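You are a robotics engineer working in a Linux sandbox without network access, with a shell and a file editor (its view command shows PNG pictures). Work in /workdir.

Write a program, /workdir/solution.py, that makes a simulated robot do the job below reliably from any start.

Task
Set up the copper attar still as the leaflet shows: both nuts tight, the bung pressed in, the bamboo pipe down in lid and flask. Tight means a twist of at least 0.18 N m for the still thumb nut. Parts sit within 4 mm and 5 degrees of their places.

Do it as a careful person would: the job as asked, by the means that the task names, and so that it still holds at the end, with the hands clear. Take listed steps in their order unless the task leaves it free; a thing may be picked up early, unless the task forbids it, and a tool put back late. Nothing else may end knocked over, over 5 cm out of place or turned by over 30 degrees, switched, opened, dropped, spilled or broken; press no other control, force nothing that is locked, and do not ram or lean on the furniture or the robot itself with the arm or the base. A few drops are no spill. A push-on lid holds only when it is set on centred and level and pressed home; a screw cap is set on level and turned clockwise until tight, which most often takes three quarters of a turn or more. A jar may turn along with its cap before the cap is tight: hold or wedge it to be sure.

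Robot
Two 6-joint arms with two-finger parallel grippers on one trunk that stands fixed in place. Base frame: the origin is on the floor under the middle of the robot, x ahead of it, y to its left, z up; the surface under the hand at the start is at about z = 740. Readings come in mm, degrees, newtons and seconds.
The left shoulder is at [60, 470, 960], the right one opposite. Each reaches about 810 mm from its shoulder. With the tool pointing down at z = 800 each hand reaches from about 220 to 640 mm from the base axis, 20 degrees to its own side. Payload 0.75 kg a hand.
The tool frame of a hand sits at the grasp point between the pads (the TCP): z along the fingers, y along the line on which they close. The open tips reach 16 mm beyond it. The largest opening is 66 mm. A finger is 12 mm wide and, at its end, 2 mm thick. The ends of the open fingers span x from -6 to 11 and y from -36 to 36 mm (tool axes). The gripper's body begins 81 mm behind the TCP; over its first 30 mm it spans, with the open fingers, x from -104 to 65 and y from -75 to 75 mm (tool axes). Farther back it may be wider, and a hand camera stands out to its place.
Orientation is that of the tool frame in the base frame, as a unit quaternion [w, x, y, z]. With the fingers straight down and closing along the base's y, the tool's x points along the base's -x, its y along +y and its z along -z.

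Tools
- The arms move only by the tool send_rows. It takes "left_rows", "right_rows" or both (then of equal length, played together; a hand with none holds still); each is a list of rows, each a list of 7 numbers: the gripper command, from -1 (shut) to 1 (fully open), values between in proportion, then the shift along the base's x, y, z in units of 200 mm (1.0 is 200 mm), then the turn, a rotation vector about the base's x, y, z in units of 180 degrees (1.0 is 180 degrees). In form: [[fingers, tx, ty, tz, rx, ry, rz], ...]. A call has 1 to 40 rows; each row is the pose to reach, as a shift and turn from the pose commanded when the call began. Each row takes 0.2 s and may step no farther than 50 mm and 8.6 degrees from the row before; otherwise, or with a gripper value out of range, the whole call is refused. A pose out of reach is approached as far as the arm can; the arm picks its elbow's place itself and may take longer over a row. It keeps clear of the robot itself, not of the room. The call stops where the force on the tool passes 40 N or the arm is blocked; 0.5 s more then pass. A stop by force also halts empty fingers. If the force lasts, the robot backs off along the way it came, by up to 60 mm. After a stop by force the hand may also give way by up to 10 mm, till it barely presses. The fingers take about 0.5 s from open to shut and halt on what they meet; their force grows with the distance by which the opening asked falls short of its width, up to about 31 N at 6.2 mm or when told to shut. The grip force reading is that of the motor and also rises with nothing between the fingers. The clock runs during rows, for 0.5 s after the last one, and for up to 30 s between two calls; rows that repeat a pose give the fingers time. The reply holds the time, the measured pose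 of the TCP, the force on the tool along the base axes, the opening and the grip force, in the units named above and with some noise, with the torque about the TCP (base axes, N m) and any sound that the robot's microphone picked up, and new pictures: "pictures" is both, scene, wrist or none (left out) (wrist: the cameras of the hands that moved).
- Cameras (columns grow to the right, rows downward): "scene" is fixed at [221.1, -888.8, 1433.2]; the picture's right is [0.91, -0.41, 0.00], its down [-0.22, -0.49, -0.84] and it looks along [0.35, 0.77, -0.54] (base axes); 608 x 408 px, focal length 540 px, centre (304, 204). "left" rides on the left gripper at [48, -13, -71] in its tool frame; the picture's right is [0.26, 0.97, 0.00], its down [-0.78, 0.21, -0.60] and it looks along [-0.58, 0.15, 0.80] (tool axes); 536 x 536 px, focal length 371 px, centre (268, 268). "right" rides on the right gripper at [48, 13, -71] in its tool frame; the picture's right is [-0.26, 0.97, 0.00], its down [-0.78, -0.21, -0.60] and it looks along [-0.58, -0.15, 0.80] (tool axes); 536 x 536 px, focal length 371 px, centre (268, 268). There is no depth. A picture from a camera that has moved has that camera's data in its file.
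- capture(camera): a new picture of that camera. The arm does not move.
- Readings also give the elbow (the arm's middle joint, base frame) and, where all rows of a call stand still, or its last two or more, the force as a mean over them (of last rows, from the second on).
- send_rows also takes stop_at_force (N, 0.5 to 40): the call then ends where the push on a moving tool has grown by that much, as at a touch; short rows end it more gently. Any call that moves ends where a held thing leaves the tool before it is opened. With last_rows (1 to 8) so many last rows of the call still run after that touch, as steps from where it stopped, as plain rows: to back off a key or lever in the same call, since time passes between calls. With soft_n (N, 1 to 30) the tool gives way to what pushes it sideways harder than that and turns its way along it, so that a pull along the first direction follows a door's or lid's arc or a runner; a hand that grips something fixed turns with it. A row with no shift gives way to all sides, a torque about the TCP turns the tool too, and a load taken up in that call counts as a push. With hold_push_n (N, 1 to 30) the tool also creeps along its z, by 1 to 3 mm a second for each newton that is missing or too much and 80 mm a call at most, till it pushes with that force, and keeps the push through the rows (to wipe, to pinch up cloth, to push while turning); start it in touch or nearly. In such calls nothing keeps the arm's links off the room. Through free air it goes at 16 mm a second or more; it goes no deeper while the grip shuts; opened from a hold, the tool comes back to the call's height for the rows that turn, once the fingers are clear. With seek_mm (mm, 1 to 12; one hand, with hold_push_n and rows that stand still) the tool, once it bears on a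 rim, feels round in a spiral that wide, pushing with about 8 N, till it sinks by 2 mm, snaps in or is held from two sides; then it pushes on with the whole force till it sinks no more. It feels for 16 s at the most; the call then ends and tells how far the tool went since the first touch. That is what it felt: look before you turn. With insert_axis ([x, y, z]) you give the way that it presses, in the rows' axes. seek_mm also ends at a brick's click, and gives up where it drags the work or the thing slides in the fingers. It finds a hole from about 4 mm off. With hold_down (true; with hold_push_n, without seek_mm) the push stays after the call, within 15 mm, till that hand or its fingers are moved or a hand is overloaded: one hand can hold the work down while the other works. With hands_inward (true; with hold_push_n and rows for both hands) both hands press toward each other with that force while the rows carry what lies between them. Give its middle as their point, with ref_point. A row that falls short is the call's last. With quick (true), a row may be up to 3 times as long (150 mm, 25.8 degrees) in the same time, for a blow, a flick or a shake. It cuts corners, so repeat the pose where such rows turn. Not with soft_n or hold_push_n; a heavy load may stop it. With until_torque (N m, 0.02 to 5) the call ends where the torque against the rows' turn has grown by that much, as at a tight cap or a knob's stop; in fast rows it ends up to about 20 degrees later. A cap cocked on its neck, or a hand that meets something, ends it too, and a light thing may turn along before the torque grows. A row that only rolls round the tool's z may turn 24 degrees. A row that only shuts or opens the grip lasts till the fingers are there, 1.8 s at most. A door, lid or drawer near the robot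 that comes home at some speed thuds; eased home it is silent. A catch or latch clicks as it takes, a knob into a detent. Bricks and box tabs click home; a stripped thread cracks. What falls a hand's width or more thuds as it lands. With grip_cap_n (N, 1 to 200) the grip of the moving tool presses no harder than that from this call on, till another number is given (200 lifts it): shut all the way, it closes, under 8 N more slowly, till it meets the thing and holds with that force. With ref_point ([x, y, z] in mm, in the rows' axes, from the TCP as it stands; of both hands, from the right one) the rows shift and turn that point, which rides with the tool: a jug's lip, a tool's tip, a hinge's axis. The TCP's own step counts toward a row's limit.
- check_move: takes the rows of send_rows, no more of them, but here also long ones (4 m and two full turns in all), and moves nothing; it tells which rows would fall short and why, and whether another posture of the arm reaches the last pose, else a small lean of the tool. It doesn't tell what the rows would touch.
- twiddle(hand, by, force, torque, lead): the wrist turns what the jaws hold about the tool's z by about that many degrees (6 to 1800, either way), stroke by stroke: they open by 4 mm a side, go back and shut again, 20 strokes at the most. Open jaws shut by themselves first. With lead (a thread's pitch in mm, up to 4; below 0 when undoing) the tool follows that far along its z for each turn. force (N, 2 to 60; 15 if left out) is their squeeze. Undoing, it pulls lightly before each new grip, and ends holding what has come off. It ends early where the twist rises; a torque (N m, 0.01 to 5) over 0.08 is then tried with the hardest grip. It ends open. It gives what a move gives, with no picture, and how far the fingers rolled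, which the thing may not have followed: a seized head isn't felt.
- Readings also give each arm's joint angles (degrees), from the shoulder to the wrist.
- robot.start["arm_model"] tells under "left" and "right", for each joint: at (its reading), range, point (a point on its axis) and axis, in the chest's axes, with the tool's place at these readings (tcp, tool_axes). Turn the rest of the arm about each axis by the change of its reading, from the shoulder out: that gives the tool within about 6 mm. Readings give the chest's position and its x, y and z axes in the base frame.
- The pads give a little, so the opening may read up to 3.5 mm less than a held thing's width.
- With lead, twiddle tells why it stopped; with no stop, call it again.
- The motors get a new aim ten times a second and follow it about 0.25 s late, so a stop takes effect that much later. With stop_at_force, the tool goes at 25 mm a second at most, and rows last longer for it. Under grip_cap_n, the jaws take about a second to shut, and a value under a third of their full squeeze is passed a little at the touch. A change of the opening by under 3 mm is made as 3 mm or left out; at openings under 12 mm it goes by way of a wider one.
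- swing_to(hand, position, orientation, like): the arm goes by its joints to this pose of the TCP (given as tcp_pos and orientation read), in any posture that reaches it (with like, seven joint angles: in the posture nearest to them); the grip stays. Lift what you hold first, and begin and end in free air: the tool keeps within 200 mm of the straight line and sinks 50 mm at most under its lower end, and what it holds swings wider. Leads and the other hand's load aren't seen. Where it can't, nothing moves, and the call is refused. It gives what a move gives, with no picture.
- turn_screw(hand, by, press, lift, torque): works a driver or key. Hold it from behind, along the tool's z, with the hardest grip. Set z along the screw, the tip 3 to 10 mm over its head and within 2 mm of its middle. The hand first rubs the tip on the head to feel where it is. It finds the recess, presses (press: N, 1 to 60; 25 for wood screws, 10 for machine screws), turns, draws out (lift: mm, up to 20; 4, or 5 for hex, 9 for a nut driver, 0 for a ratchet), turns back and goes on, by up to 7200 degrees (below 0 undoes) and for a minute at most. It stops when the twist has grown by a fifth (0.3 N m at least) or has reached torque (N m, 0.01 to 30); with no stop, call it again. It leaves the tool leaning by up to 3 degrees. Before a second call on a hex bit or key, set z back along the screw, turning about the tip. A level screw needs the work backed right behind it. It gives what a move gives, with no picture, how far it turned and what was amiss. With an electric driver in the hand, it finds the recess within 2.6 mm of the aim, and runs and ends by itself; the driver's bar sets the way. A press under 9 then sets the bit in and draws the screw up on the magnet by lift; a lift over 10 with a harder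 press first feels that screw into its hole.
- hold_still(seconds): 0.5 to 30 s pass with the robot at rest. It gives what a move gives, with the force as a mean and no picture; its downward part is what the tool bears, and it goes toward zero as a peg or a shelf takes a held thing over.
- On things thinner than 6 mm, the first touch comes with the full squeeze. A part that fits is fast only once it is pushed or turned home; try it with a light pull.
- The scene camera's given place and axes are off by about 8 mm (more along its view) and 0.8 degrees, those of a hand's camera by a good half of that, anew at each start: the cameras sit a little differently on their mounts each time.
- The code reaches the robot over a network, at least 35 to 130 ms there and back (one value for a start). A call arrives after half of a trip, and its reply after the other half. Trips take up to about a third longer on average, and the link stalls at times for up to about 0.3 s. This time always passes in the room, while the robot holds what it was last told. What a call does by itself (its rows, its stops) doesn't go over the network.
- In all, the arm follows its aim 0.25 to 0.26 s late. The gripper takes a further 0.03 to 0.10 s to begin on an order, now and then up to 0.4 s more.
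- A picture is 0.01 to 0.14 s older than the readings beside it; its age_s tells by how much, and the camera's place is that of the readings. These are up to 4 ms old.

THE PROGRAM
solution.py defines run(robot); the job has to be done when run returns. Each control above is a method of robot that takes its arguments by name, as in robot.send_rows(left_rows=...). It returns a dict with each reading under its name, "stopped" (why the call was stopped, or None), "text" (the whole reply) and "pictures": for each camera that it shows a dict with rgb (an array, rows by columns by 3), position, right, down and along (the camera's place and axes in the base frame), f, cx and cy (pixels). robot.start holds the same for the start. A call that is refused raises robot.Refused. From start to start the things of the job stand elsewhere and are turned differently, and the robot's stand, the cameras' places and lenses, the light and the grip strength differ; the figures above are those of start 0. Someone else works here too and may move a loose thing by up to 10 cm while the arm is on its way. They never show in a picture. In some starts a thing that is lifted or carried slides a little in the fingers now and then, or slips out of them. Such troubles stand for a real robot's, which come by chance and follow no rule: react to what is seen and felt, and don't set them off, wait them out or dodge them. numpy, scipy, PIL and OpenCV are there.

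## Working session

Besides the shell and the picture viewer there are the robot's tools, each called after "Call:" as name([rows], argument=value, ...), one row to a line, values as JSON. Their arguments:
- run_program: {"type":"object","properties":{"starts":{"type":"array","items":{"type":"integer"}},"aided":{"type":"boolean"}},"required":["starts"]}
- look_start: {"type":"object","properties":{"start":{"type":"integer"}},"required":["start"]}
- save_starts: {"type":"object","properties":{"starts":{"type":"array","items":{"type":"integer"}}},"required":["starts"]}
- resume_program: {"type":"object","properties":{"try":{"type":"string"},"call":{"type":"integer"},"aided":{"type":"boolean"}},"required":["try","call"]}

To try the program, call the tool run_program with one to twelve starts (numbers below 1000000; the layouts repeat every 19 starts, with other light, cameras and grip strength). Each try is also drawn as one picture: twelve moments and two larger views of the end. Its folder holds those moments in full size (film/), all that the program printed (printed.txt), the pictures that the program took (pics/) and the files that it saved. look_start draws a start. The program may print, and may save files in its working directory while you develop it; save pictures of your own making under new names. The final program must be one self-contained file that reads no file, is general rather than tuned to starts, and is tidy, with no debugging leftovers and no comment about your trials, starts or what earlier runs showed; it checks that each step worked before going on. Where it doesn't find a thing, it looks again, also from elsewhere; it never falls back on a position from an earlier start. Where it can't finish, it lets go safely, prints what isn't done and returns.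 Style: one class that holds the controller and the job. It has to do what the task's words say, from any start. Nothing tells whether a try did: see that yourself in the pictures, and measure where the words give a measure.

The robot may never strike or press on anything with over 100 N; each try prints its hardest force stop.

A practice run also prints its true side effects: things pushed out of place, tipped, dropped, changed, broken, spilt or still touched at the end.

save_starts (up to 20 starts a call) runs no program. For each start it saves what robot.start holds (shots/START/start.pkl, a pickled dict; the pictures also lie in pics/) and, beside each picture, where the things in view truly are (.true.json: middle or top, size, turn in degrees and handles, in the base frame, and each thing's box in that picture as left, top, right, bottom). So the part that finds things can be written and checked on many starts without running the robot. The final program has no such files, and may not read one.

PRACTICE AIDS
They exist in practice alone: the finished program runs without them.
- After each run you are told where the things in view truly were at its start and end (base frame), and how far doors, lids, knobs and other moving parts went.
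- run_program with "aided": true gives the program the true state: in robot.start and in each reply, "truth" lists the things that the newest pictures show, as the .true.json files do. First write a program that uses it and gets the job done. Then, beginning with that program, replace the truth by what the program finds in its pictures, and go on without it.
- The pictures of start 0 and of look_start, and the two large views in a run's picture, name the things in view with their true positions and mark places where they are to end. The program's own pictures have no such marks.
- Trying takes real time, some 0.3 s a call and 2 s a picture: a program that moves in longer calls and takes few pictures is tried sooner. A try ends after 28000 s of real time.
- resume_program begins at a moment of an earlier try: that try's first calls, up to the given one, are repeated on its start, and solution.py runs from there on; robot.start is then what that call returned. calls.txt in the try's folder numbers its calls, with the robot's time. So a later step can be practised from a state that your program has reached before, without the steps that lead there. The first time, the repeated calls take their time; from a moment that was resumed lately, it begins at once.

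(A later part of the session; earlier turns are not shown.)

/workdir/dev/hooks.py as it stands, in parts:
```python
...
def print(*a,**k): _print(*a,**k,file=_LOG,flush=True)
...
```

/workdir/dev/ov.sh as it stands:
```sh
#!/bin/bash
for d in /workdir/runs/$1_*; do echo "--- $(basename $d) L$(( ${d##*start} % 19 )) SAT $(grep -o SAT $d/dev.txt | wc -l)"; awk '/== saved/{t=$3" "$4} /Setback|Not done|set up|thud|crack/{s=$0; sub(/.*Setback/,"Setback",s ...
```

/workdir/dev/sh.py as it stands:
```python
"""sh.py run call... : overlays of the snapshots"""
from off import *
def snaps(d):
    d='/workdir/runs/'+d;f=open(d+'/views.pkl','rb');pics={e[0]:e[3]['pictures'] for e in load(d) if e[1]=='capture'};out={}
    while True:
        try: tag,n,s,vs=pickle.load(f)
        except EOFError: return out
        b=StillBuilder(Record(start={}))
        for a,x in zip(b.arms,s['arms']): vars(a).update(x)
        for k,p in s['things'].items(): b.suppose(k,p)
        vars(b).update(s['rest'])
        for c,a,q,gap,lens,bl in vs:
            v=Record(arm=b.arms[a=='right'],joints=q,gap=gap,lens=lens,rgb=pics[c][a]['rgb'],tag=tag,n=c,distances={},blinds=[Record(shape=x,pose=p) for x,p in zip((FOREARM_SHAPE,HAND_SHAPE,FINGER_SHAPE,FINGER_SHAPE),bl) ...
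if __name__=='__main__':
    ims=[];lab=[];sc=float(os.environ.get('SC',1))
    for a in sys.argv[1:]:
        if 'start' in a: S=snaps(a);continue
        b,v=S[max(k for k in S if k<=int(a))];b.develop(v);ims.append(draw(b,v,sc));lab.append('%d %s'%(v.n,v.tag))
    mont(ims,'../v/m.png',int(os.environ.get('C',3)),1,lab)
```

Call:
run_program(starts=[72,96,97,99,100,103,106,108,110])

```text
start 72: the program ran to its end; ended at 3328 s after 1741 calls; force stops 0; side effects: none; picture: runs/052_start72/film.png
truly, at the start (base frame, mm): clay stove middle [526.0, 7.0, 787.0], turned 95.0 degrees; spirit burner middle [457.0, 406.0, 757.0], turned -103.0 degrees; still pot middle [538.0, 269.0, 800.0], turned -91.0 degrees; steam sieve middle [649.0, 452.0, 785.0], turned -5.0 degrees; petal basket middle [472.0, 541.0, 770.0], turned 1.0 degrees; sealing ring middle [306.0, 81.0, 744.0], turned -96.0 degrees; still lid middle [300.0, 302.0, 766.0], turned -1.0 degrees; cooling tub middle [555.0, -292.0, 772.0], turned -93.0 degrees; receiver flask middle [490.0, -470.0, 802.0], turned 160.0 degrees; bamboo pipe middle [384.0, -332.0, 811.0], turned -95.0 degrees; still thumb nut middle [263.0, -131.0, 748.0], turned 170.0 degrees; still thumb nut middle [242.0, 107.0, 751.0], turned 105.0 degrees; cork bung middle [386.0, -124.0, 752.0], turned -108.0 degrees; nut holder middle [310.0, -65.0, 750.0], turned -90.0 degrees; pipe holder middle [384.0, -332.0, 782.0], turned -95.0 degrees
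truly, at the end (base frame, mm): clay stove middle [527.0, 7.0, 787.0], turned 95.0 degrees; still pot middle [534.0, -79.0, 855.0], turned -85.0 degrees; sealing ring middle [535.0, -80.0, 893.0], turned -162.0 degrees; still lid middle [535.0, -78.0, 923.0], turned 95.0 degrees; cooling tub middle [519.0, 100.0, 787.0], turned 118.0 degrees; receiver flask middle [519.0, 98.0, 822.0], turned -21.0 degrees; bamboo pipe middle [527.0, 10.0, 929.0], turned 95.0 degrees; still thumb nut middle [462.0, -85.0, 908.0], turned 57.0 degrees; still thumb nut middle [607.0, -73.0, 908.0], turned 167.0 degrees; cork bung middle [519.0, 98.0, 884.0], turned -124.0 degrees; pipe holder middle [383.0, -332.0, 782.0], turned -95.0 degrees

start 96: the program ran to its end; ended at 2208 s after 1152 calls; force stops 0; side effects: none; picture: runs/052_start96/film.png
truly, at the start (base frame, mm): clay stove middle [553.0, 69.0, 787.0], turned -90.0 degrees; spirit burner middle [338.0, 542.0, 757.0], turned 67.0 degrees; still pot middle [555.0, 320.0, 800.0], turned -90.0 degrees; steam sieve middle [761.0, 342.0, 785.0], turned 57.0 degrees; petal basket middle [567.0, 529.0, 770.0], turned -36.0 degrees; sealing ring middle [361.0, 136.0, 744.0], turned -80.0 degrees; still lid middle [365.0, 338.0, 766.0], turned 0.0 degrees; cooling tub middle [534.0, -215.0, 772.0], turned -81.0 degrees; receiver flask middle [709.0, -323.0, 802.0], turned -103.0 degrees; bamboo pipe middle [419.0, -293.0, 811.0], turned -90.0 degrees; still thumb nut middle [393.0, -135.0, 748.0], turned 98.0 degrees; still thumb nut middle [354.0, 203.0, 751.0], turned 170.0 degrees; cork bung middle [310.0, -118.0, 752.0], turned -139.0 degrees; nut holder middle [360.0, -15.0, 750.0],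 turned -90.0 degrees; pipe holder middle [419.0, -293.0, 782.0], turned -90.0 degrees
truly, at the end (base frame, mm): clay stove middle [554.0, 69.0, 787.0], turned -90.0 degrees; still pot middle [555.0, 155.0, 855.0], turned -90.0 degrees; sealing ring middle [554.0, 157.0, 893.0], turned -130.0 degrees; still lid middle [555.0, 155.0, 923.0], turned 90.0 degrees; cooling tub middle [554.0, -23.0, 787.0], turned -160.0 degrees; receiver flask middle [554.0, -23.0, 822.0], turned -59.0 degrees; bamboo pipe middle [554.0, 66.0, 931.0], turned -90.0 degrees; still thumb nut middle [628.0, 156.0, 908.0], turned 133.0 degrees; still thumb nut middle [482.0, 155.0, 908.0], turned -16.0 degrees; cork bung middle [554.0, -23.0, 884.0], turned 125.0 degrees; pipe holder middle [419.0, -293.0, 782.0], turned -90.0 degrees

start 97: the program ran to its end; ended at 2125 s after 1131 calls; force stops 0; side effects: none; picture: runs/052_start97/film.png
truly, at the start (base frame, mm): clay stove middle [416.0, -57.0, 787.0], turned -90.0 degrees; spirit burner middle [251.0, 492.0, 757.0], turned 34.0 degrees; still pot middle [447.0, 209.0, 800.0], turned -100.0 degrees; steam sieve middle [477.0, 456.0, 785.0], turned -89.0 degrees; petal basket middle [371.0, 388.0, 770.0], turned 91.0 degrees; sealing ring middle [248.0, 19.0, 744.0], turned -96.0 degrees; still lid middle [255.0, 223.0, 766.0], turned -8.0 degrees; cooling tub middle [429.0, -316.0, 772.0], turned 171.0 degrees; receiver flask middle [411.0, -452.0, 802.0], turned 175.0 degrees; bamboo pipe middle [277.0, -417.0, 811.0], turned -77.0 degrees; still thumb nut middle [537.0, -151.0, 748.0], turned 88.0 degrees; still thumb nut middle [239.0, -4.0, 748.0], turned -89.0 degrees; cork bung middle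 [576.0, -219.0, 752.0], turned -65.0 degrees; nut holder middle [260.0, -115.0, 750.0], turned -90.0 degrees; pipe holder middle [277.0, -417.0, 782.0], turned -77.0 degrees; leaflet middle [736.0, -42.0, 873.0], turned -88.0 degrees
truly, at the end (base frame, mm): clay stove middle [416.0, -57.0, 787.0], turned -90.0 degrees; still pot middle [415.0, 29.0, 855.0], turned -89.0 degrees; still lid middle [417.0, 30.0, 923.0], turned -89.0 degrees; cooling tub middle [415.0, -148.0, 787.0], turned 26.0 degrees; receiver flask middle [416.0, -148.0, 822.0], turned 87.0 degrees; bamboo pipe middle [416.0, -59.0, 930.0], turned -90.0 degrees; still thumb nut middle [488.0, 31.0, 908.0], turned 16.0 degrees; cork bung middle [416.0, -148.0, 884.0], turned 18.0 degrees; pipe holder middle [277.0, -417.0, 782.0], turned -78.0 degrees

start 99: the program ran to its end; ended at 2259 s after 1163 calls; force stops 0; side effects: none; picture: runs/052_start99/film.png
truly, at the start (base frame, mm): clay stove middle [498.0, 46.0, 787.0], turned -91.0 degrees; spirit burner middle [287.0, 463.0, 757.0], turned -21.0 degrees; still pot middle [493.0, 318.0, 800.0], turned -95.0 degrees; steam sieve middle [698.0, 499.0, 785.0], turned 131.0 degrees; petal basket middle [500.0, 447.0, 770.0], turned -84.0 degrees; sealing ring middle [316.0, 132.0, 744.0], turned -98.0 degrees; still lid middle [296.0, 302.0, 766.0], turned 0.0 degrees; cooling tub middle [577.0, -232.0, 772.0], turned 102.0 degrees; receiver flask middle [556.0, -401.0, 802.0], turned 94.0 degrees; bamboo pipe middle [358.0, -272.0, 811.0], turned -97.0 degrees; still thumb nut middle [317.0, 79.0, 756.0], turned -123.0 degrees; still thumb nut middle [287.0, -248.0, 748.0], turned -28.0 degrees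; cork bung middle [450.0, -227.0, 752.0], turned -147.0 degrees; nut holder middle [310.0, -15.0, 750.0], turned -90.0 degrees; pipe holder middle [358.0, -272.0, 782.0], turned -97.0 degrees; leaflet middle [774.0, 151.0, 873.0], turned -90.0 degrees
truly, at the end (base frame, mm): clay stove middle [498.0, 46.0, 787.0], turned -91.0 degrees; still pot middle [501.0, 133.0, 855.0], turned -91.0 degrees; sealing ring middle [501.0, 134.0, 893.0], turned 170.0 degrees; still lid middle [501.0, 133.0, 923.0], turned -91.0 degrees; cooling tub middle [496.0, -45.0, 787.0], turned 125.0 degrees; receiver flask middle [496.0, -45.0, 822.0], turned 104.0 degrees; bamboo pipe middle [499.0, 43.0, 930.0], turned -92.0 degrees; still thumb nut middle [428.0, 134.0, 908.0], turned -137.0 degrees; still thumb nut middle [574.0, 132.0, 908.0], turned -11.0 degrees; cork bung middle [496.0, -45.0, 884.0], turned 170.0 degrees; pipe holder middle [357.0, -272.0, 782.0], turned -98.0 degrees

start 100: the program ran to its end; ended at 2241 s after 1183 calls; force stops 0; side effects: none; picture: runs/052_start100/film.png
truly, at the start (base frame, mm): clay stove middle [571.0, 68.0, 787.0], turned -93.0 degrees; spirit burner middle [535.0, 559.0, 757.0], turned 134.0 degrees; still pot middle [641.0, 342.0, 800.0], turned -92.0 degrees; steam sieve middle [715.0, 482.0, 785.0], turned 72.0 degrees; petal basket middle [488.0, 406.0, 770.0], turned -104.0 degrees; sealing ring middle [392.0, 119.0, 744.0], turned -95.0 degrees; still lid middle [348.0, 348.0, 766.0], turned 3.0 degrees; cooling tub middle [578.0, -209.0, 772.0], turned -73.0 degrees; receiver flask middle [562.0, -373.0, 802.0], turned 10.0 degrees; bamboo pipe middle [433.0, -334.0, 811.0], turned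 -91.0 degrees; still thumb nut middle [415.0, 95.0, 748.0], turned -121.0 degrees; still thumb nut middle [298.0, 111.0, 748.0], turned 136.0 degrees; cork bung middle [380.0, -143.0, 752.0], turned 29.0 degrees; nut holder middle [360.0, -15.0, 750.0], turned -90.0 degrees; pipe holder middle [433.0, -334.0, 782.0], turned -91.0 degrees
truly, at the end (base frame, mm): clay stove middle [572.0, 68.0, 787.0], turned -93.0 degrees; still pot middle [574.0, 154.0, 855.0], turned -93.0 degrees; sealing ring middle [574.0, 155.0, 893.0], turned -129.0 degrees; still lid middle [576.0, 154.0, 923.0], turned -94.0 degrees; cooling tub middle [566.0, -23.0, 787.0], turned -141.0 degrees; receiver flask middle [567.0, -23.0, 822.0], turned -41.0 degrees; bamboo pipe middle [571.0, 65.0, 929.0], turned -93.0 degrees; still thumb nut middle [647.0, 149.0, 908.0], turned 175.0 degrees; still thumb nut middle [502.0, 158.0, 908.0], turned -18.0 degrees; cork bung middle [567.0, -22.0, 884.0], turned 81.0 degrees; pipe holder middle [433.0, -335.0, 782.0], turned -91.0 degrees

start 103: the program ran to its end; ended at 2622 s after 1460 calls; force stops 0; side effects: none; picture: runs/052_start103/film.png
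truly, at the start (base frame, mm): clay stove middle [515.0, -50.0, 787.0], turned -90.0 degrees; spirit burner middle [376.0, 428.0, 757.0], turned 14.0 degrees; still pot middle [578.0, 210.0, 800.0], turned -86.0 degrees; steam sieve middle [467.0, 360.0, 785.0], turned 179.0 degrees; petal basket middle [665.0, 368.0, 770.0], turned -1.0 degrees; sealing ring middle [339.0, 27.0, 744.0], turned -92.0 degrees; still lid middle [341.0, 240.0, 766.0], turned 0.0 degrees; cooling tub middle [607.0, -325.0, 772.0], turned -16.0 degrees; receiver flask middle [560.0, -490.0, 802.0], turned 179.0 degrees; bamboo pipe middle [394.0, -392.0, 811.0], turned -92.0 degrees; still thumb nut middle [637.0, -68.0, 748.0], turned 47.0 degrees; still thumb nut middle [382.0, 56.0, 756.0], turned -96.0 degrees; cork bung middle [324.0, -346.0, 752.0], turned -20.0 degrees; nut holder middle [360.0, -115.0, 750.0], turned -90.0 degrees; pipe holder middle [394.0, -392.0, 782.0], turned -92.0 degrees
truly, at the end (base frame, mm): clay stove middle [515.0, -50.0, 787.0], turned -90.0 degrees; still pot middle [516.0, 35.0, 855.0], turned -92.0 degrees; still lid middle [516.0, 35.0, 923.0], turned 88.0 degrees; cooling tub middle [515.0, -141.0, 787.0], turned 10.0 degrees; receiver flask middle [516.0, -142.0, 822.0], turned -62.0 degrees; bamboo pipe middle [516.0, -54.0, 930.0], turned -90.0 degrees; still thumb nut middle [589.0, 32.0, 908.0], turned -18.0 degrees; still thumb nut middle [443.0, 38.0, 908.0], turned 59.0 degrees; cork bung middle [516.0, -142.0, 884.0], turned 12.0 degrees; pipe holder middle [392.0, -392.0, 782.0], turned -92.0 degrees

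start 106: the program ran to its end; ended at 2229 s after 1231 calls; force stops 0; side effects: none; picture: runs/052_start106/film.png
truly, at the start (base frame, mm): clay stove middle [430.0, -57.0, 787.0], turned -93.0 degrees; spirit burner middle [268.0, 477.0, 757.0], turned -149.0 degrees; still pot middle [482.0, 221.0, 800.0], turned -91.0 degrees; steam sieve middle [503.0, 438.0, 785.0], turned -147.0 degrees; petal basket middle [326.0, 376.0, 770.0], turned -4.0 degrees; sealing ring middle [253.0, 56.0, 744.0], turned 179.0 degrees; still lid middle [275.0, 218.0, 766.0], turned 0.0 degrees; cooling tub middle [551.0, -333.0, 772.0], turned -33.0 degrees; receiver flask middle [513.0, -523.0, 802.0], turned 85.0 degrees; bamboo pipe middle [391.0, -384.0, 811.0], turned -107.0 degrees; still thumb nut middle [214.0, -341.0, 748.0], turned 0.0 degrees; still thumb nut middle [213.0, -33.0, 748.0], turned -100.0 degrees; cork bung middle [251.0, -238.0, 752.0], turned -94.0 degrees; nut holder middle [260.0, -115.0, 750.0], turned -90.0 degrees; pipe holder middle [391.0, -384.0, 782.0], turned -107.0 degrees; leaflet middle [708.0, 34.0, 873.0], turned -98.0 degrees
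truly, at the end (base frame, mm): clay stove middle [430.0, -57.0, 787.0], turned -94.0 degrees; still pot middle [435.0, 29.0, 855.0], turned -93.0 degrees; still lid middle [436.0, 29.0, 923.0], turned -93.0 degrees; cooling tub middle [425.0, -147.0, 787.0], turned -162.0 degrees; receiver flask middle [426.0, -148.0, 822.0], turned 2.0 degrees; bamboo pipe middle [431.0, -60.0, 928.0], turned -93.0 degrees; still thumb nut middle [508.0, 26.0, 908.0], turned 154.0 degrees; still thumb nut middle [362.0, 33.0, 908.0], turned -3.0 degrees; cork bung middle [426.0, -147.0, 884.0], turned 30.0 degrees; pipe holder middle [389.0, -384.0, 782.0], turned -108.0 degrees

start 108: the program ran to its end; ended at 2411 s after 1296 calls; force stops 0; side effects: none; picture: runs/052_start108/film.png
truly, at the start (base frame, mm): clay stove middle [465.0, 0.0, 787.0], turned -90.0 degrees; still pot middle [557.0, 293.0, 800.0], turned 180.0 degrees; steam sieve middle [732.0, 441.0, 785.0], turned 18.0 degrees; petal basket middle [321.0, 478.0, 770.0], turned -24.0 degrees; sealing ring middle [300.0, 91.0, 744.0], turned -95.0 degrees; still lid middle [312.0, 280.0, 766.0], turned -6.0 degrees; cooling tub middle [584.0, -281.0, 772.0], turned -103.0 degrees; receiver flask middle [527.0, -453.0, 802.0], turned -57.0 degrees; bamboo pipe middle [381.0, -360.0, 811.0], turned -66.0 degrees; still thumb nut middle [585.0, 72.0, 748.0], turned -3.0 degrees; still thumb nut middle [272.0, -277.0, 748.0], turned 5.0 degrees; cork bung middle [301.0, -202.0, 752.0], turned -21.0 degrees; nut holder middle [310.0, -65.0, 750.0], turned -90.0 degrees; pipe holder middle [381.0, -360.0, 782.0], turned -66.0 degrees
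truly, at the end (base frame, mm): clay stove middle [466.0, -1.0, 787.0], turned -90.0 degrees; still pot middle [465.0, 84.0, 855.0], turned 90.0 degrees; sealing ring middle [466.0, 83.0, 893.0], turned -85.0 degrees; still lid middle [467.0, 84.0, 923.0], turned 90.0 degrees; cooling tub middle [464.0, -92.0, 787.0], turned -79.0 degrees; receiver flask middle [465.0, -93.0, 822.0], turned -17.0 degrees; bamboo pipe middle [465.0, -5.0, 929.0], turned -91.0 degrees; cork bung middle [465.0, -93.0, 884.0], turned -174.0 degrees; pipe holder middle [379.0, -360.0, 782.0], turned -67.0 degrees

start 110: the program ran to its end; ended at 2794 s after 1502 calls; force stops 0; side effects: none; picture: runs/052_start110/film.png
truly, at the start (base frame, mm): clay stove middle [526.0, 7.0, 787.0], turned 95.0 degrees; spirit burner middle [457.0, 406.0, 757.0], turned -103.0 degrees; still pot middle [538.0, 269.0, 800.0], turned -91.0 degrees; steam sieve middle [649.0, 452.0, 785.0], turned -5.0 degrees; petal basket middle [472.0, 541.0, 770.0], turned 1.0 degrees; sealing ring middle [306.0, 81.0, 744.0], turned -96.0 degrees; still lid middle [300.0, 302.0, 766.0], turned -1.0 degrees; cooling tub middle [555.0, -292.0, 772.0], turned -93.0 degrees; receiver flask middle [490.0, -470.0, 802.0], turned 160.0 degrees; bamboo pipe middle [384.0, -332.0, 811.0], turned -95.0 degrees; still thumb nut middle [263.0, -131.0, 748.0], turned 170.0 degrees; still thumb nut middle [242.0, 107.0, 751.0], turned 105.0 degrees; cork bung middle [386.0, -124.0, 752.0], turned -108.0 degrees; nut holder middle [310.0, -65.0, 750.0], turned -90.0 degrees; pipe holder middle [384.0, -332.0, 782.0], turned -95.0 degrees
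truly, at the end (base frame, mm): clay stove middle [526.0, 7.0, 787.0], turned 95.0 degrees; still pot middle [534.0, -79.0, 855.0], turned 94.0 degrees; sealing ring middle [535.0, -79.0, 893.0], turned -126.0 degrees; still lid middle [535.0, -78.0, 923.0], turned 94.0 degrees; cooling tub middle [518.0, 97.0, 787.0], turned 178.0 degrees; receiver flask middle [517.0, 98.0, 822.0], turned -15.0 degrees; bamboo pipe middle [526.0, 11.0, 929.0], turned 96.0 degrees; still thumb nut middle [461.0, -85.0, 908.0], turned -21.0 degrees; still thumb nut middle [607.0, -74.0, 908.0], turned -107.0 degrees; cork bung middle [517.0, 98.0, 884.0], turned -129.0 degrees; pipe holder middle [384.0, -332.0, 782.0], turned -95.0 degrees
```

```bash
cd /workdir/dev; bash ov.sh 052; bash tq.sh 052 | cut -c1-330; cat tq.sh
```

```text
--- 052_start100 L5 SAT 4
insta_flask call: Setback: the right hand is held off its way.
insta_pipe call: The still is set up.
--- 052_start103 L8 SAT 1
insta_nut 1: Setback: the left arm stopped: stopped in row 10 (left hand): the held thing left the tool; the commanded pose is now the measured
clamp_lid call: Setback: the left arm stopped: stopped in row 4 (left hand): the held thing left the tool; the commanded pose is now the measured 
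insta_pipe call: The still is set up.
--- 052_start106 L11 SAT 1
clamp_lid call: Setback: the left arm stopped: stopped in row 13 (left hand): the held thing left the tool; the commanded pose is now the measured
insta_pipe call: The still is set up.
--- 052_start108 L13 SAT 0
insta_lid call: Setback: the lid isn't where it was.
insta_pipe call: The still is set up.
--- 052_start110 L15 SAT 0
insta_tub call: Setback: the right arm stopped: stopped in row 10 (right hand): the held thing left the tool; the commanded pose is now the measur
insta_pipe call: The still is set up.
--- 052_start72 L15 SAT 3
insta_burner call: Setback: the left arm stopped: stopped in row 15 (left hand): the held thing left the tool; the commanded pose is now the measured
insta_pot call: Setback: the pot doesn't go into its seat.
insta_flask call: Setback: the left arm stopped: stopped in row 9 (left hand): the held thing left the tool; the commanded pose is now the measured 
insta_pipe call: The still is set up.
--- 052_start96 L1 SAT 1
insta_basket call: Setback: the basket isn't where it was.
insta_pipe call: The still is set up.
--- 052_start97 L2 SAT 0
insta_lid call: Setback: the left arm stopped: stopped in row 7 (left hand): the held thing left the tool; the commanded pose is now the measured 
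insta_nut 2: Setback: the left arm stopped: stopped in row 6 (left hand): the held thing left the tool; the commanded pose is now the measured 
insta_pipe call: The still is set up.
--- 052_start99 L4 SAT 0
insta_pipe call: The still is set up.
100: [x650 b0.13] 6.13:7,10,17 6.17:26 6.21:22 [x508 b0.13] 5.99:0,4,14 6.03:19 6.07:20 6.15:11,28 6.19:31
103: [x578 b0.10] 6.47:1,5,15 6.56:-4,18 SETBACK 6.68:25 6.72:33 [x436 b0.12] 5.99:11,10,16 6.03:20 6.07:20 6.11:16 6.19:12,33 6.24:30
106: SETBACK [x508 b0.10] 5.86:0,10,16 5.90:27 5.94:20 [x369 b0.11] 6.01:1,6,16 6.06:17 6.10:14 6.18:2,24 6.22:36
108: [x542 b0.12] 6.24:4,7,15 6.28:27 6.32:24 [x397 b0.12] 5.97:3,12,17 6.06:4,26 6.10:32
110: [x613 b0.12] 6.19:-2,17 6.24:14 6.28:21 6.32:19 6.36:20 6.40:21 6.44:19 6.49:21 [x469 b0.11] 6.03:9,5,15 6.07:26 6.11:14 6.19:6,33 6.24:28
72: [x614 b0.12] 6.22:5,13,19 6.26:14 6.35:12,28 6.43:4,23 6.51:11,30 6.63:12,11,27 6.67:20 6.71:28 [x473 b0.12] 5.93:7,9,15 5.97:15 6.06:-3,20 6.10:35
96: [x621 b0.11] 6.13:0,-3,14 6.17:26 6.21:30 [x483 b0.11] 5.94:-3,9,14 5.99:20 6.03:24 6.07:27
97: [x488 b0.09] 6.07:2,3,16 6.11:30 [x347 b0.10] 6.03:8,12,26 6.07:15 6.11:23 6.15:30
99: [x571 b0.11] 6.11:4,6,15 6.15:26 6.19:25 [x431 b0.11] 6.01:13,12,18 6.06:35
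for d in /workdir/runs/$1_*; do echo -n "${d##*start}: "; awk '/== saved clamp_lid/{p=1} /== saved centr/{p=0} p' $d/dev.txt | python3 -c "
import sys,re,statistics as st
prev=None;o=[];A={}
for l in sys.stdin:
    m=re.search(r'\|([^|]*) end#(\d+) ([\d.]+) \[(.*?)\] ([\d.]+) \[(.*?)\]',l)
    if m:
        t=[float(x) for x in m[1].split() if re.fullmatch(r'-?[\d.]+',x)];n=float(m[3]);x=float(m[6].split()[0])
        k=min(A,key=lambda a:abs(a-x),default=None);k=x if k is None or abs(k-x)>50 else k
        A.setdefault(k,[]).extend(t);b=st.median(A[k])
        if t and (max(t)>b+0.09 or min(t)<0):
            if prev!=k: o.append('[x%.0f b%.2f]'%(k,b));prev=k
            o.append('%.2f:%s'%(n,','.join('%d'%round(100*(a-b)) for a in t[-3:])))
    if 'Setback' in l: o.append('SETBACK')
print(' '.join(o))
"; done
```

```bash
cd /workdir/runs; awk '/== saved insta_pot/{p=1} /== saved insta_sieve/{p=0} p' 052_start72/dev.txt | cut -c1-330 | sed -n 3,32p; echo; awk '/== saved insta_flask/{p=1} /== saved insta_bung/{p=0} p' 052_start100/dev.txt | cut -c1-400
```

```text
 plan pot left cost 51.2 tilt 1 w 15 at (545,270,740) lean 0 via(446,400)
  confirm#230 0.74 31.9/0.3 17.7/0.0 10.3/0.4 9.2/0.5 7.1/0.2 5.9/0.2 |  confirm#237 0.80 1.7/0.4 0.6/0.6 |  gap 14.7
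  pot [0.6, 0.83]  hold#243 (1.1,1.4,-1.5,-7.8,-4.5,-2.2)
 18.6/2.5 9.9/0.6 4.9/1.0 3.8/0.5 3.8/0.2 3.7/0.1 | 2.2/2.6 1.3/3.6!3 | plan pot left cost 46.2 tilt 41 w 15 at (446,400,740) lean 0 
  confirm#260 0.82 30.8/0.5 17.3/0.5 10.6/0.6 7.6/0.6 6.6/0.7 |  confirm#266 0.84 2.4/1.0 0.3/0.6 |  gap 16.6
  stove [0.8, 0.76]  pot [0.44, 0.84]  hold#278 (-0.4,0.7,0.2,-2.5,-5.4,7.0)
 25.7/11.3 23.9/7.2 19.1/4.9 20.0/3.9 19.4/1.2 12.4/4.3 11.4/4.3 18.3/5.5 13.1/1.6 12.0/1.4 13.9/4.3 21.2/2.5 11.7/2.9 11.9/3.1 12.6/3.6 12.5/3.5 14.2/4.0 12.5/2.5 15.7/2.9 16.4/1.8 12.6/1.6 | 9.7/3.4 9.8/3.4 6.6/5.0 6.4/5.3 6.2/5.1 3.3/5.6!5 2.9/5.3!2 2.8/5.3!2 |  stove [0.86, 0.89]  pot [0.51, 0.83]  hold#309 (-3.0,0.5,1.7,1.3
  misfit 4.5 z6.8 t4.7
  stove [0.87, 0.87]  pot [0.36, 0.84]  hold#312 (-4.2,0.5,1.0,-1.1,-13.2,9.3)
 37.1/33.1 |  stove [0.81, 0.78]  pot [0.53, 0.85]  hold#315 (-4.5,0.0,0.4,-0.2,-17.3,7.4)
  misfit 28.3 z39.2 t4.6
  stove [0.81, 0.77]  pot [0.86, 0.84]  hold#318 (-4.8,-0.0,0.1,-0.5,-18.0,8.1)
 40.6/49.4 40.4/45.7!3 |  stove [0.79, 0.78]  pot [0.87, 0.87]  hold#322 (-5.1,-0.1,0.1,-0.2,-15.9,8.9)
  misfit 48.8 z40.1 t0.9
  stove [0.8, 0.77]  pot [0.82, 0.85]  hold#325 (-5.4,0.4,-0.6,-0.3,-18.9,8.3)
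 40.9/50.7 41.3/46.0!9 |  stove [0.77, 0.73]  pot [0.54, 0.85]  hold#329 (-5.7,0.5,-0.7,-1.2,-14.8,10.9)
  misfit 53.4 z39.6 t3.0
  stove [0.8, 0.78]  pot [0.46, 0.84]  hold#332 (-6.7,0.1,-1.5,0.2,-20.2,8.8)
 41.2/53.0!4 |  stove [0.82, 0.82]  pot [0.86, 0.86]  hold#335 (-6.5,0.1,-1.3,-0.3,-18.9,9.9)
  misfit 55.6 z39.8 t0.4
Setback: the pot doesn't go into its seat.
 19.0/2.0 9.2/1.2 8.0/1.2 6.9/1.3 5.8/2.3 3.3/0.8 | -0.2/0.5 -2.1/1.0!2 -2.6/1.3!2 -2.7/1.3!7 -2.7/1.3!8 |  pot [0.8, 0.78]  close#362 pot True 0.81
  misfit 553.8 z-55.9 t0.7
 plan pot left cost 60.6 tilt 46 w 15 at (448,399,740) lean 0 
  confirm#366 0.81 29.9/1.7 16.4/0.8 11.7/0.4 8.2/0.4 5.6/1.5 |  confirm#372 0.88 2.1/3.2 0.7/0.8 |  gap 16.8
  stove [0.82, 0.79]  pot [0.52, 0.86]  hold#384 (1.2,1.0,0.4,-1.2,-5.1,4.5)
 31.4/6.1 23.9/2.6 12.6/2.6 12.6/2.5 13.6/0.6 | 9.4/1.0 4.2/1.4 1.2/0.9 1.1/1.4 3.4/0.7 3.4/0.7 4.2/1.6 1.7/2.3 0.2/3.1 0.3/3.2 -0.7/1.5 |  stove [0.91, 0.9]  pot [0.9, 0.88]  hold#402 (1.2,1.0,0.3,-0.9,-6.2,3.6)
  misfit 3.2 z0.2 t1.4
  stove [0.92, 0.86]  pot [0.89, 0.85]  misfit 2.8 z0.1 t0.2
  inspect#412 0.88 True

== saved insta_flask call 874 t=1668 cpu 168
  misfit 349.5 z-18.5 t0.0
 plan flask right cost 7.2 tilt 34 w 29.5 at (570,-368,740) lean 0 
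  confirm#876 0.81 34.6/2.5 19.2/1.2 10.0/0.4 6.8/1.7 6.1/0.7 |  confirm#882 0.91 3.0/0.6 2.6/0.7 0.4/0.5 |  gap 30.1
  tub [0.76, 0.71]  flask [0.14, 0.85]  hold#897 (2.5,0.3,-0.1,-0.4,28.9,1.9)
 61.7/82.4 33.3/76.3 6.6/76.9 SAT [ 0.2  3.7 -0.8  0.1 -2.8  0.1] 8.6/80.4Setback: the right hand is held off its way.
 22.2/0.6 10.5/0.5 6.2/0.8 4.1/0.6 3.2/1.1 | 1.4/0.4 0.9/1.3!5 |  flask [0.16, 0.25, 0.81]  close#928 flask True 0.87
  misfit 370.1 z-18.2 t0.1
 plan flask right cost 7.2 tilt 34 w 29.5 at (528,-386,740) lean 0 
  confirm#930 0.93 34.6/3.6 18.1/0.4 11.2/0.5 8.2/1.2 6.4/0.3 |  confirm#936 0.94 2.7/0.2 0.0/0.8 |  gap 29.9
  tub [0.67, 0.64]  flask [0.24, 0.28, 0.83]  hold#950 (3.5,-0.5,0.5,-3.1,27.2,7.6)
 69.1/77.9 60.8/63.0!14 |  tub [0.91, 0.87]  flask [0.55, 0.87]  hold#956 (2.9,-0.2,0.1,-3.7,22.3,7.1)
  misfit 73.4 z61.3 t2.4
  tub [0.74, 0.72]  flask [0.41, 0.79]  hold#959 (3.4,-0.1,-0.7,-4.8,28.3,14.1)
 61.3/71.0!8 |  tub [0.9, 0.85]  flask [0.84, 0.88]  hold#963 (3.0,-0.3,-0.7,-8.0,25.3,18.8)
  misfit 77.6 z61.1 t1.3
  tub [0.87, 0.84]  flask [0.71, 0.8]  hold#966 (3.3,-0.4,-1.2,-4.4,28.7,11.1)
 38.7/78.8 11.3/74.7 -0.2/69.8 | -6.1/62.9!3 -6.6/64.1 SAT [ 0.   3.2  0.3  0.2 -2.6  0. ] -2.3/74.4 |  tub [0.8, 0.76]  flask [0.22, 0.84]  hold#976 (1.5,-0.2,-1.7,-7.7,-0.6,12.2)
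  misfit 127.0 z12.4 t30.5
  tub [0.84, 0.84]  flask [0.84, 0.82]  hold#979 (1.1,-0.3,-1.7,-7.7,-0.8,12.2)
 89.5/3.0 |  tub [0.78, 0.79]  flask [0.91, 0.91]  hold#983 (1.5,-0.2,-1.6,-8.0,-0.9,11.6)
  misfit 3.1 z89.8 t0.8
  tub [0.83, 0.81]  flask [0.93, 0.9]  hold#986 (1.6,-0.2,-1.5,-8.1,-1.0,11.4)
 77.3/2.4 63.6/0.5 55.4/2.4 48.5/1.5 28.0/1.1 17.7/0.5 13.5/0.2 10.2/0.1 9.7/0.3 | 3.1/0.5 1.3/1.0 0.8/1.1 |  tub [0.9, 0.85]  flask [0.92, 0.9]  hold#1000 (1.3,-0.3,-1.6,-7.9,-1.1,11.9)
  misfit 1.1 z0.6 t0.6
  tub [0.82, 0.8]  flask [0.9, 0.87]  misfit 0.7 z0.4 t0.2
  inspect#1009 0.90 True
```

```bash
cd /workdir/runs; cat > ../dev/pv.py <<'E'
import re,glob,sys,collections
R=collections.defaultdict(list)
for f in sorted(sum([glob.glob('/workdir/runs/%s_*/dev.txt'%r) for r in sys.argv[1:]],[])):
    cur=None
    for l in open(f):
        m=re.search(r' plan (\w+)(?: \d)? (\w)\w+ cost \S+ tilt (\d+) w (\S+)',l)
        if m: cur=[m[1],f.split('start')[1].split('/')[0],m[3],[],None];R[m[1]].append(cur)
        m=re.search(r'gap ([\d.]+)',l)
        if m and cur: cur[4]=m[1]
        m=re.search(r'hold#\d+ \((.*?)\)',l)
        if m and cur: cur[3].append(float(m[1].split(',')[4]))
for n,v in R.items():
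    v=sorted([c for c in v if c[3]],key=lambda c:int(c[2]))
    print(n,len(v),'|',' '.join('%s:t%s/%.0f%s'%(c[1],c[2],max(c[3],key=abs),'g'+str(c[4]) if n=='flask' else '') for c in v if n=='flask' or abs(max(c[3],key=abs))>7))
E
python3 ../dev/pv.py 047 049 050 052; grep -hoE " -?[0-9.]+/[0-9]{2,}\.[0-9]" 0{47,49,50,52}_*/dev.txt -c | tr '\n' ' '
```

```text
burner 48 | 
pot 44 | 72:t41/-20
sieve 42 | 
basket 40 | 
ring 34 | 
lid 34 | 
nut 96 | 8:t9/-9 37:t56/-38
tub 35 | 
flask 36 | 11:t1/1g29.8 55:t1/0g29.1 106:t1/0g29.8 103:t4/1g30.0 97:t4/0g29.7 44:t6/0g29.7 46:t6/0g30.0 47:t6/-2g29.0 51:t6/-1g30.0 108:t6/-1g30.0 15:t9/0g29.4 45:t9/1g30.0 110:t9/0g29.9 72:t9/0g29.8 31:t11/-1g29.1 69:t11/-1g29.1 86:t11/-2g29.9 15:t14/-1g29.4 71:t14/1g29.8 110:t14/0g29.4 54:t16/-1g29.8 4:t19/0g29.7 99:t19/0g30.0 3:t21/-1g29.2 41:t21/-0g29.3 0:t26/-1g29.8 57:t26/-1g29.7 1:t31/-1g29.1 96:t31/-0g29.3 24:t34/0g30.1 100:t34/29g30.1 100:t34/29g29.9 56:t36/1g29.1 75:t36/1g29.1 94:t36/-0g29.3 72:t61/-43g29.2
bung 32 | 
pipe 32 | 
2 0 0 0 0 0 0 1 0 0 0 0 0 0 0 0 0 0 0 0 0 0 0 0 0 0 0 0 0 1 0 0 0 4 0 0 0 0 5 0 0 0 
```

```bash
cd /workdir/dev; SC=0.8 C=4 python3 sh.py 052_start100 882 896 897 985
```

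```text
(no output)
```

View /workdir/v/m.png

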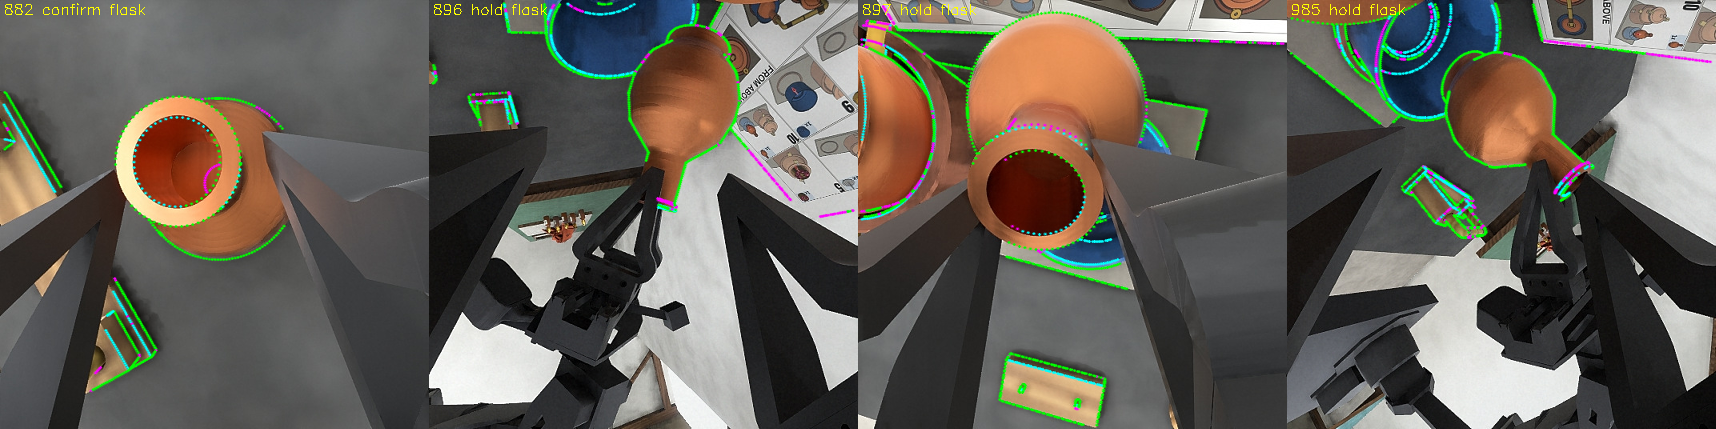

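```bash
cd /workdir/runs; awk '/== saved insta_flask/{p=1} /== saved insta_bung/{p=0} p' 052_start72/dev.txt | sed -E 's/ -?[0-9.]+\/[0-9]\.[0-9] / /g; s/ -?[0-9.]+\/[0-9]\.[0-9] / /g' | cut -c1-220; for s in 49_start56 47_start0 47_start37 50_start94; do grep -hE " -?[0-9.]+/[0-9]{2,}\.[0-9]" 0$s/dev.txt | cut -c1-200; done
```

```text
== saved insta_flask call 1432 t=2740 cpu 250
  misfit 570.1 z-17.6 t0.1
 plan flask right cost 8.6 tilt 9 w 29.5 at (499,-470,740) lean 0 via(390,16)
  confirm#1437 0.90 5.8/1.5 |  confirm#1442 0.87 |  gap 29.8
  flask [0.88, 0.84]  hold#1449 (-0.0,0.0,-1.7,0.9,0.1,0.4)
 3.8/0.3 | 3.8/1.9!4 | plan flask left cost 2.9 tilt 14 w 29.5 at (390,16,740) lean 0 
  confirm#1467 0.86 7.4/0.9 |  confirm#1473 0.90 2.6/0.7!1 -3.7/1.6 |  gap 29.2
Setback: the left arm stopped: stopped in row 9 (left hand): the held thing left the tool; the commanded pose is now the measured one.
  flask [0.09, 0.23, 0.22]  close#1495 flask False 0.28
  find flask True (202.7,180.5,790.9) lean 107
  flask [0.67, 0.84]  close#1510 flask True 0.87
  misfit 334.8 z32.2 t105.2
 plan flask left cost 13.3 tilt 61 w 29.5 at (202,179,791) lean 105 
  confirm#1514 0.87 16.3/2.3!1 8.5/0.5!1 |  confirm#1520 0.84 |  gap 29.2
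  tub [0.74, 0.71]  flask [0.18, 0.28, 0.82]  hold#1533 (-5.2,-0.1,3.3,-5.7,-42.9,-6.5)
 79.5/0.5 18.2/0.8 | |  tub [0.78, 0.75]  flask [0.87, 0.86]  hold#1550 (-4.7,-0.1,3.1,-5.7,-42.4,-6.7)
  misfit 1.1 z0.7 t0.5
  tub [0.74, 0.71]  flask [0.87, 0.84]  misfit 0.6 z0.5 t0.2
  inspect#1560 0.87 True

  nut 2 [0.51, 0.91] -4.4/3.4 -6.8/4.5 -8.6/9.8!4 -10.6/13.5!19 | 0.15 end#633 2.90 [ -4.2 -11.9  -4.5] 23.6 [624.3  90.1 904.5]
 3.2/12.0!2 3.4/10.0!2 5.3/6.0 -0.0/11.0 -7.7/3.8 1.7/3.6 1.2/1.4 |Setback: the nut 2 isn't in the fingers.
```

```bash
cd /workdir; cp -r src bak/src_052; wc -l src/*.py; cat dev/build.sh; cat dev/sub.py
```

```text
   160 src/a_math.py
   207 src/b_parts.py
   197 src/c_pictures.py
    99 src/d_room.py
   131 src/e_job_data.py
   257 src/f_class_move.py
   436 src/g_class_see.py
   388 src/h_class_work.py
   151 src/i_class_job.py
     3 src/z_run.py
  2029 total
#!/bin/bash
# concatenates the sources; with an argument, solution.py becomes a dev wrapper round that experiment
cd /workdir; cat src/*.py > dev/still.py
if [ -n "$1" ]; then (cat dev/still.py; echo; echo "import sys; sys.path.insert(0,'/workdir/dev'); from logw import Logged"; cat dev/hooks.py dev/$1) > solution.py; else grep -v "^ *DEBUG and " dev/still.py > solution.py; fi
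python3 -m py_compile solution.py; wc -l solution.py
import os
os.chdir('/workdir/src')
def sub(f,a,b,c=1):
    f=[x for x in os.listdir('.') if x.startswith(f) and x.endswith('.py')][0]
    s=open(f).read();assert a in s,(f,a);open(f,'w').write(s.replace(a,b,c))
def cut(f,a,z,b):
    "replace from a up to (not including) z"
    f=[x for x in os.listdir('.') if x.startswith(f) and x.endswith('.py')][0]
    s=open(f).read();i=s.index(a);j=s.index(z,i+1) if z else len(s);open(f,'w').write(s[:i]+b+s[j:])
```

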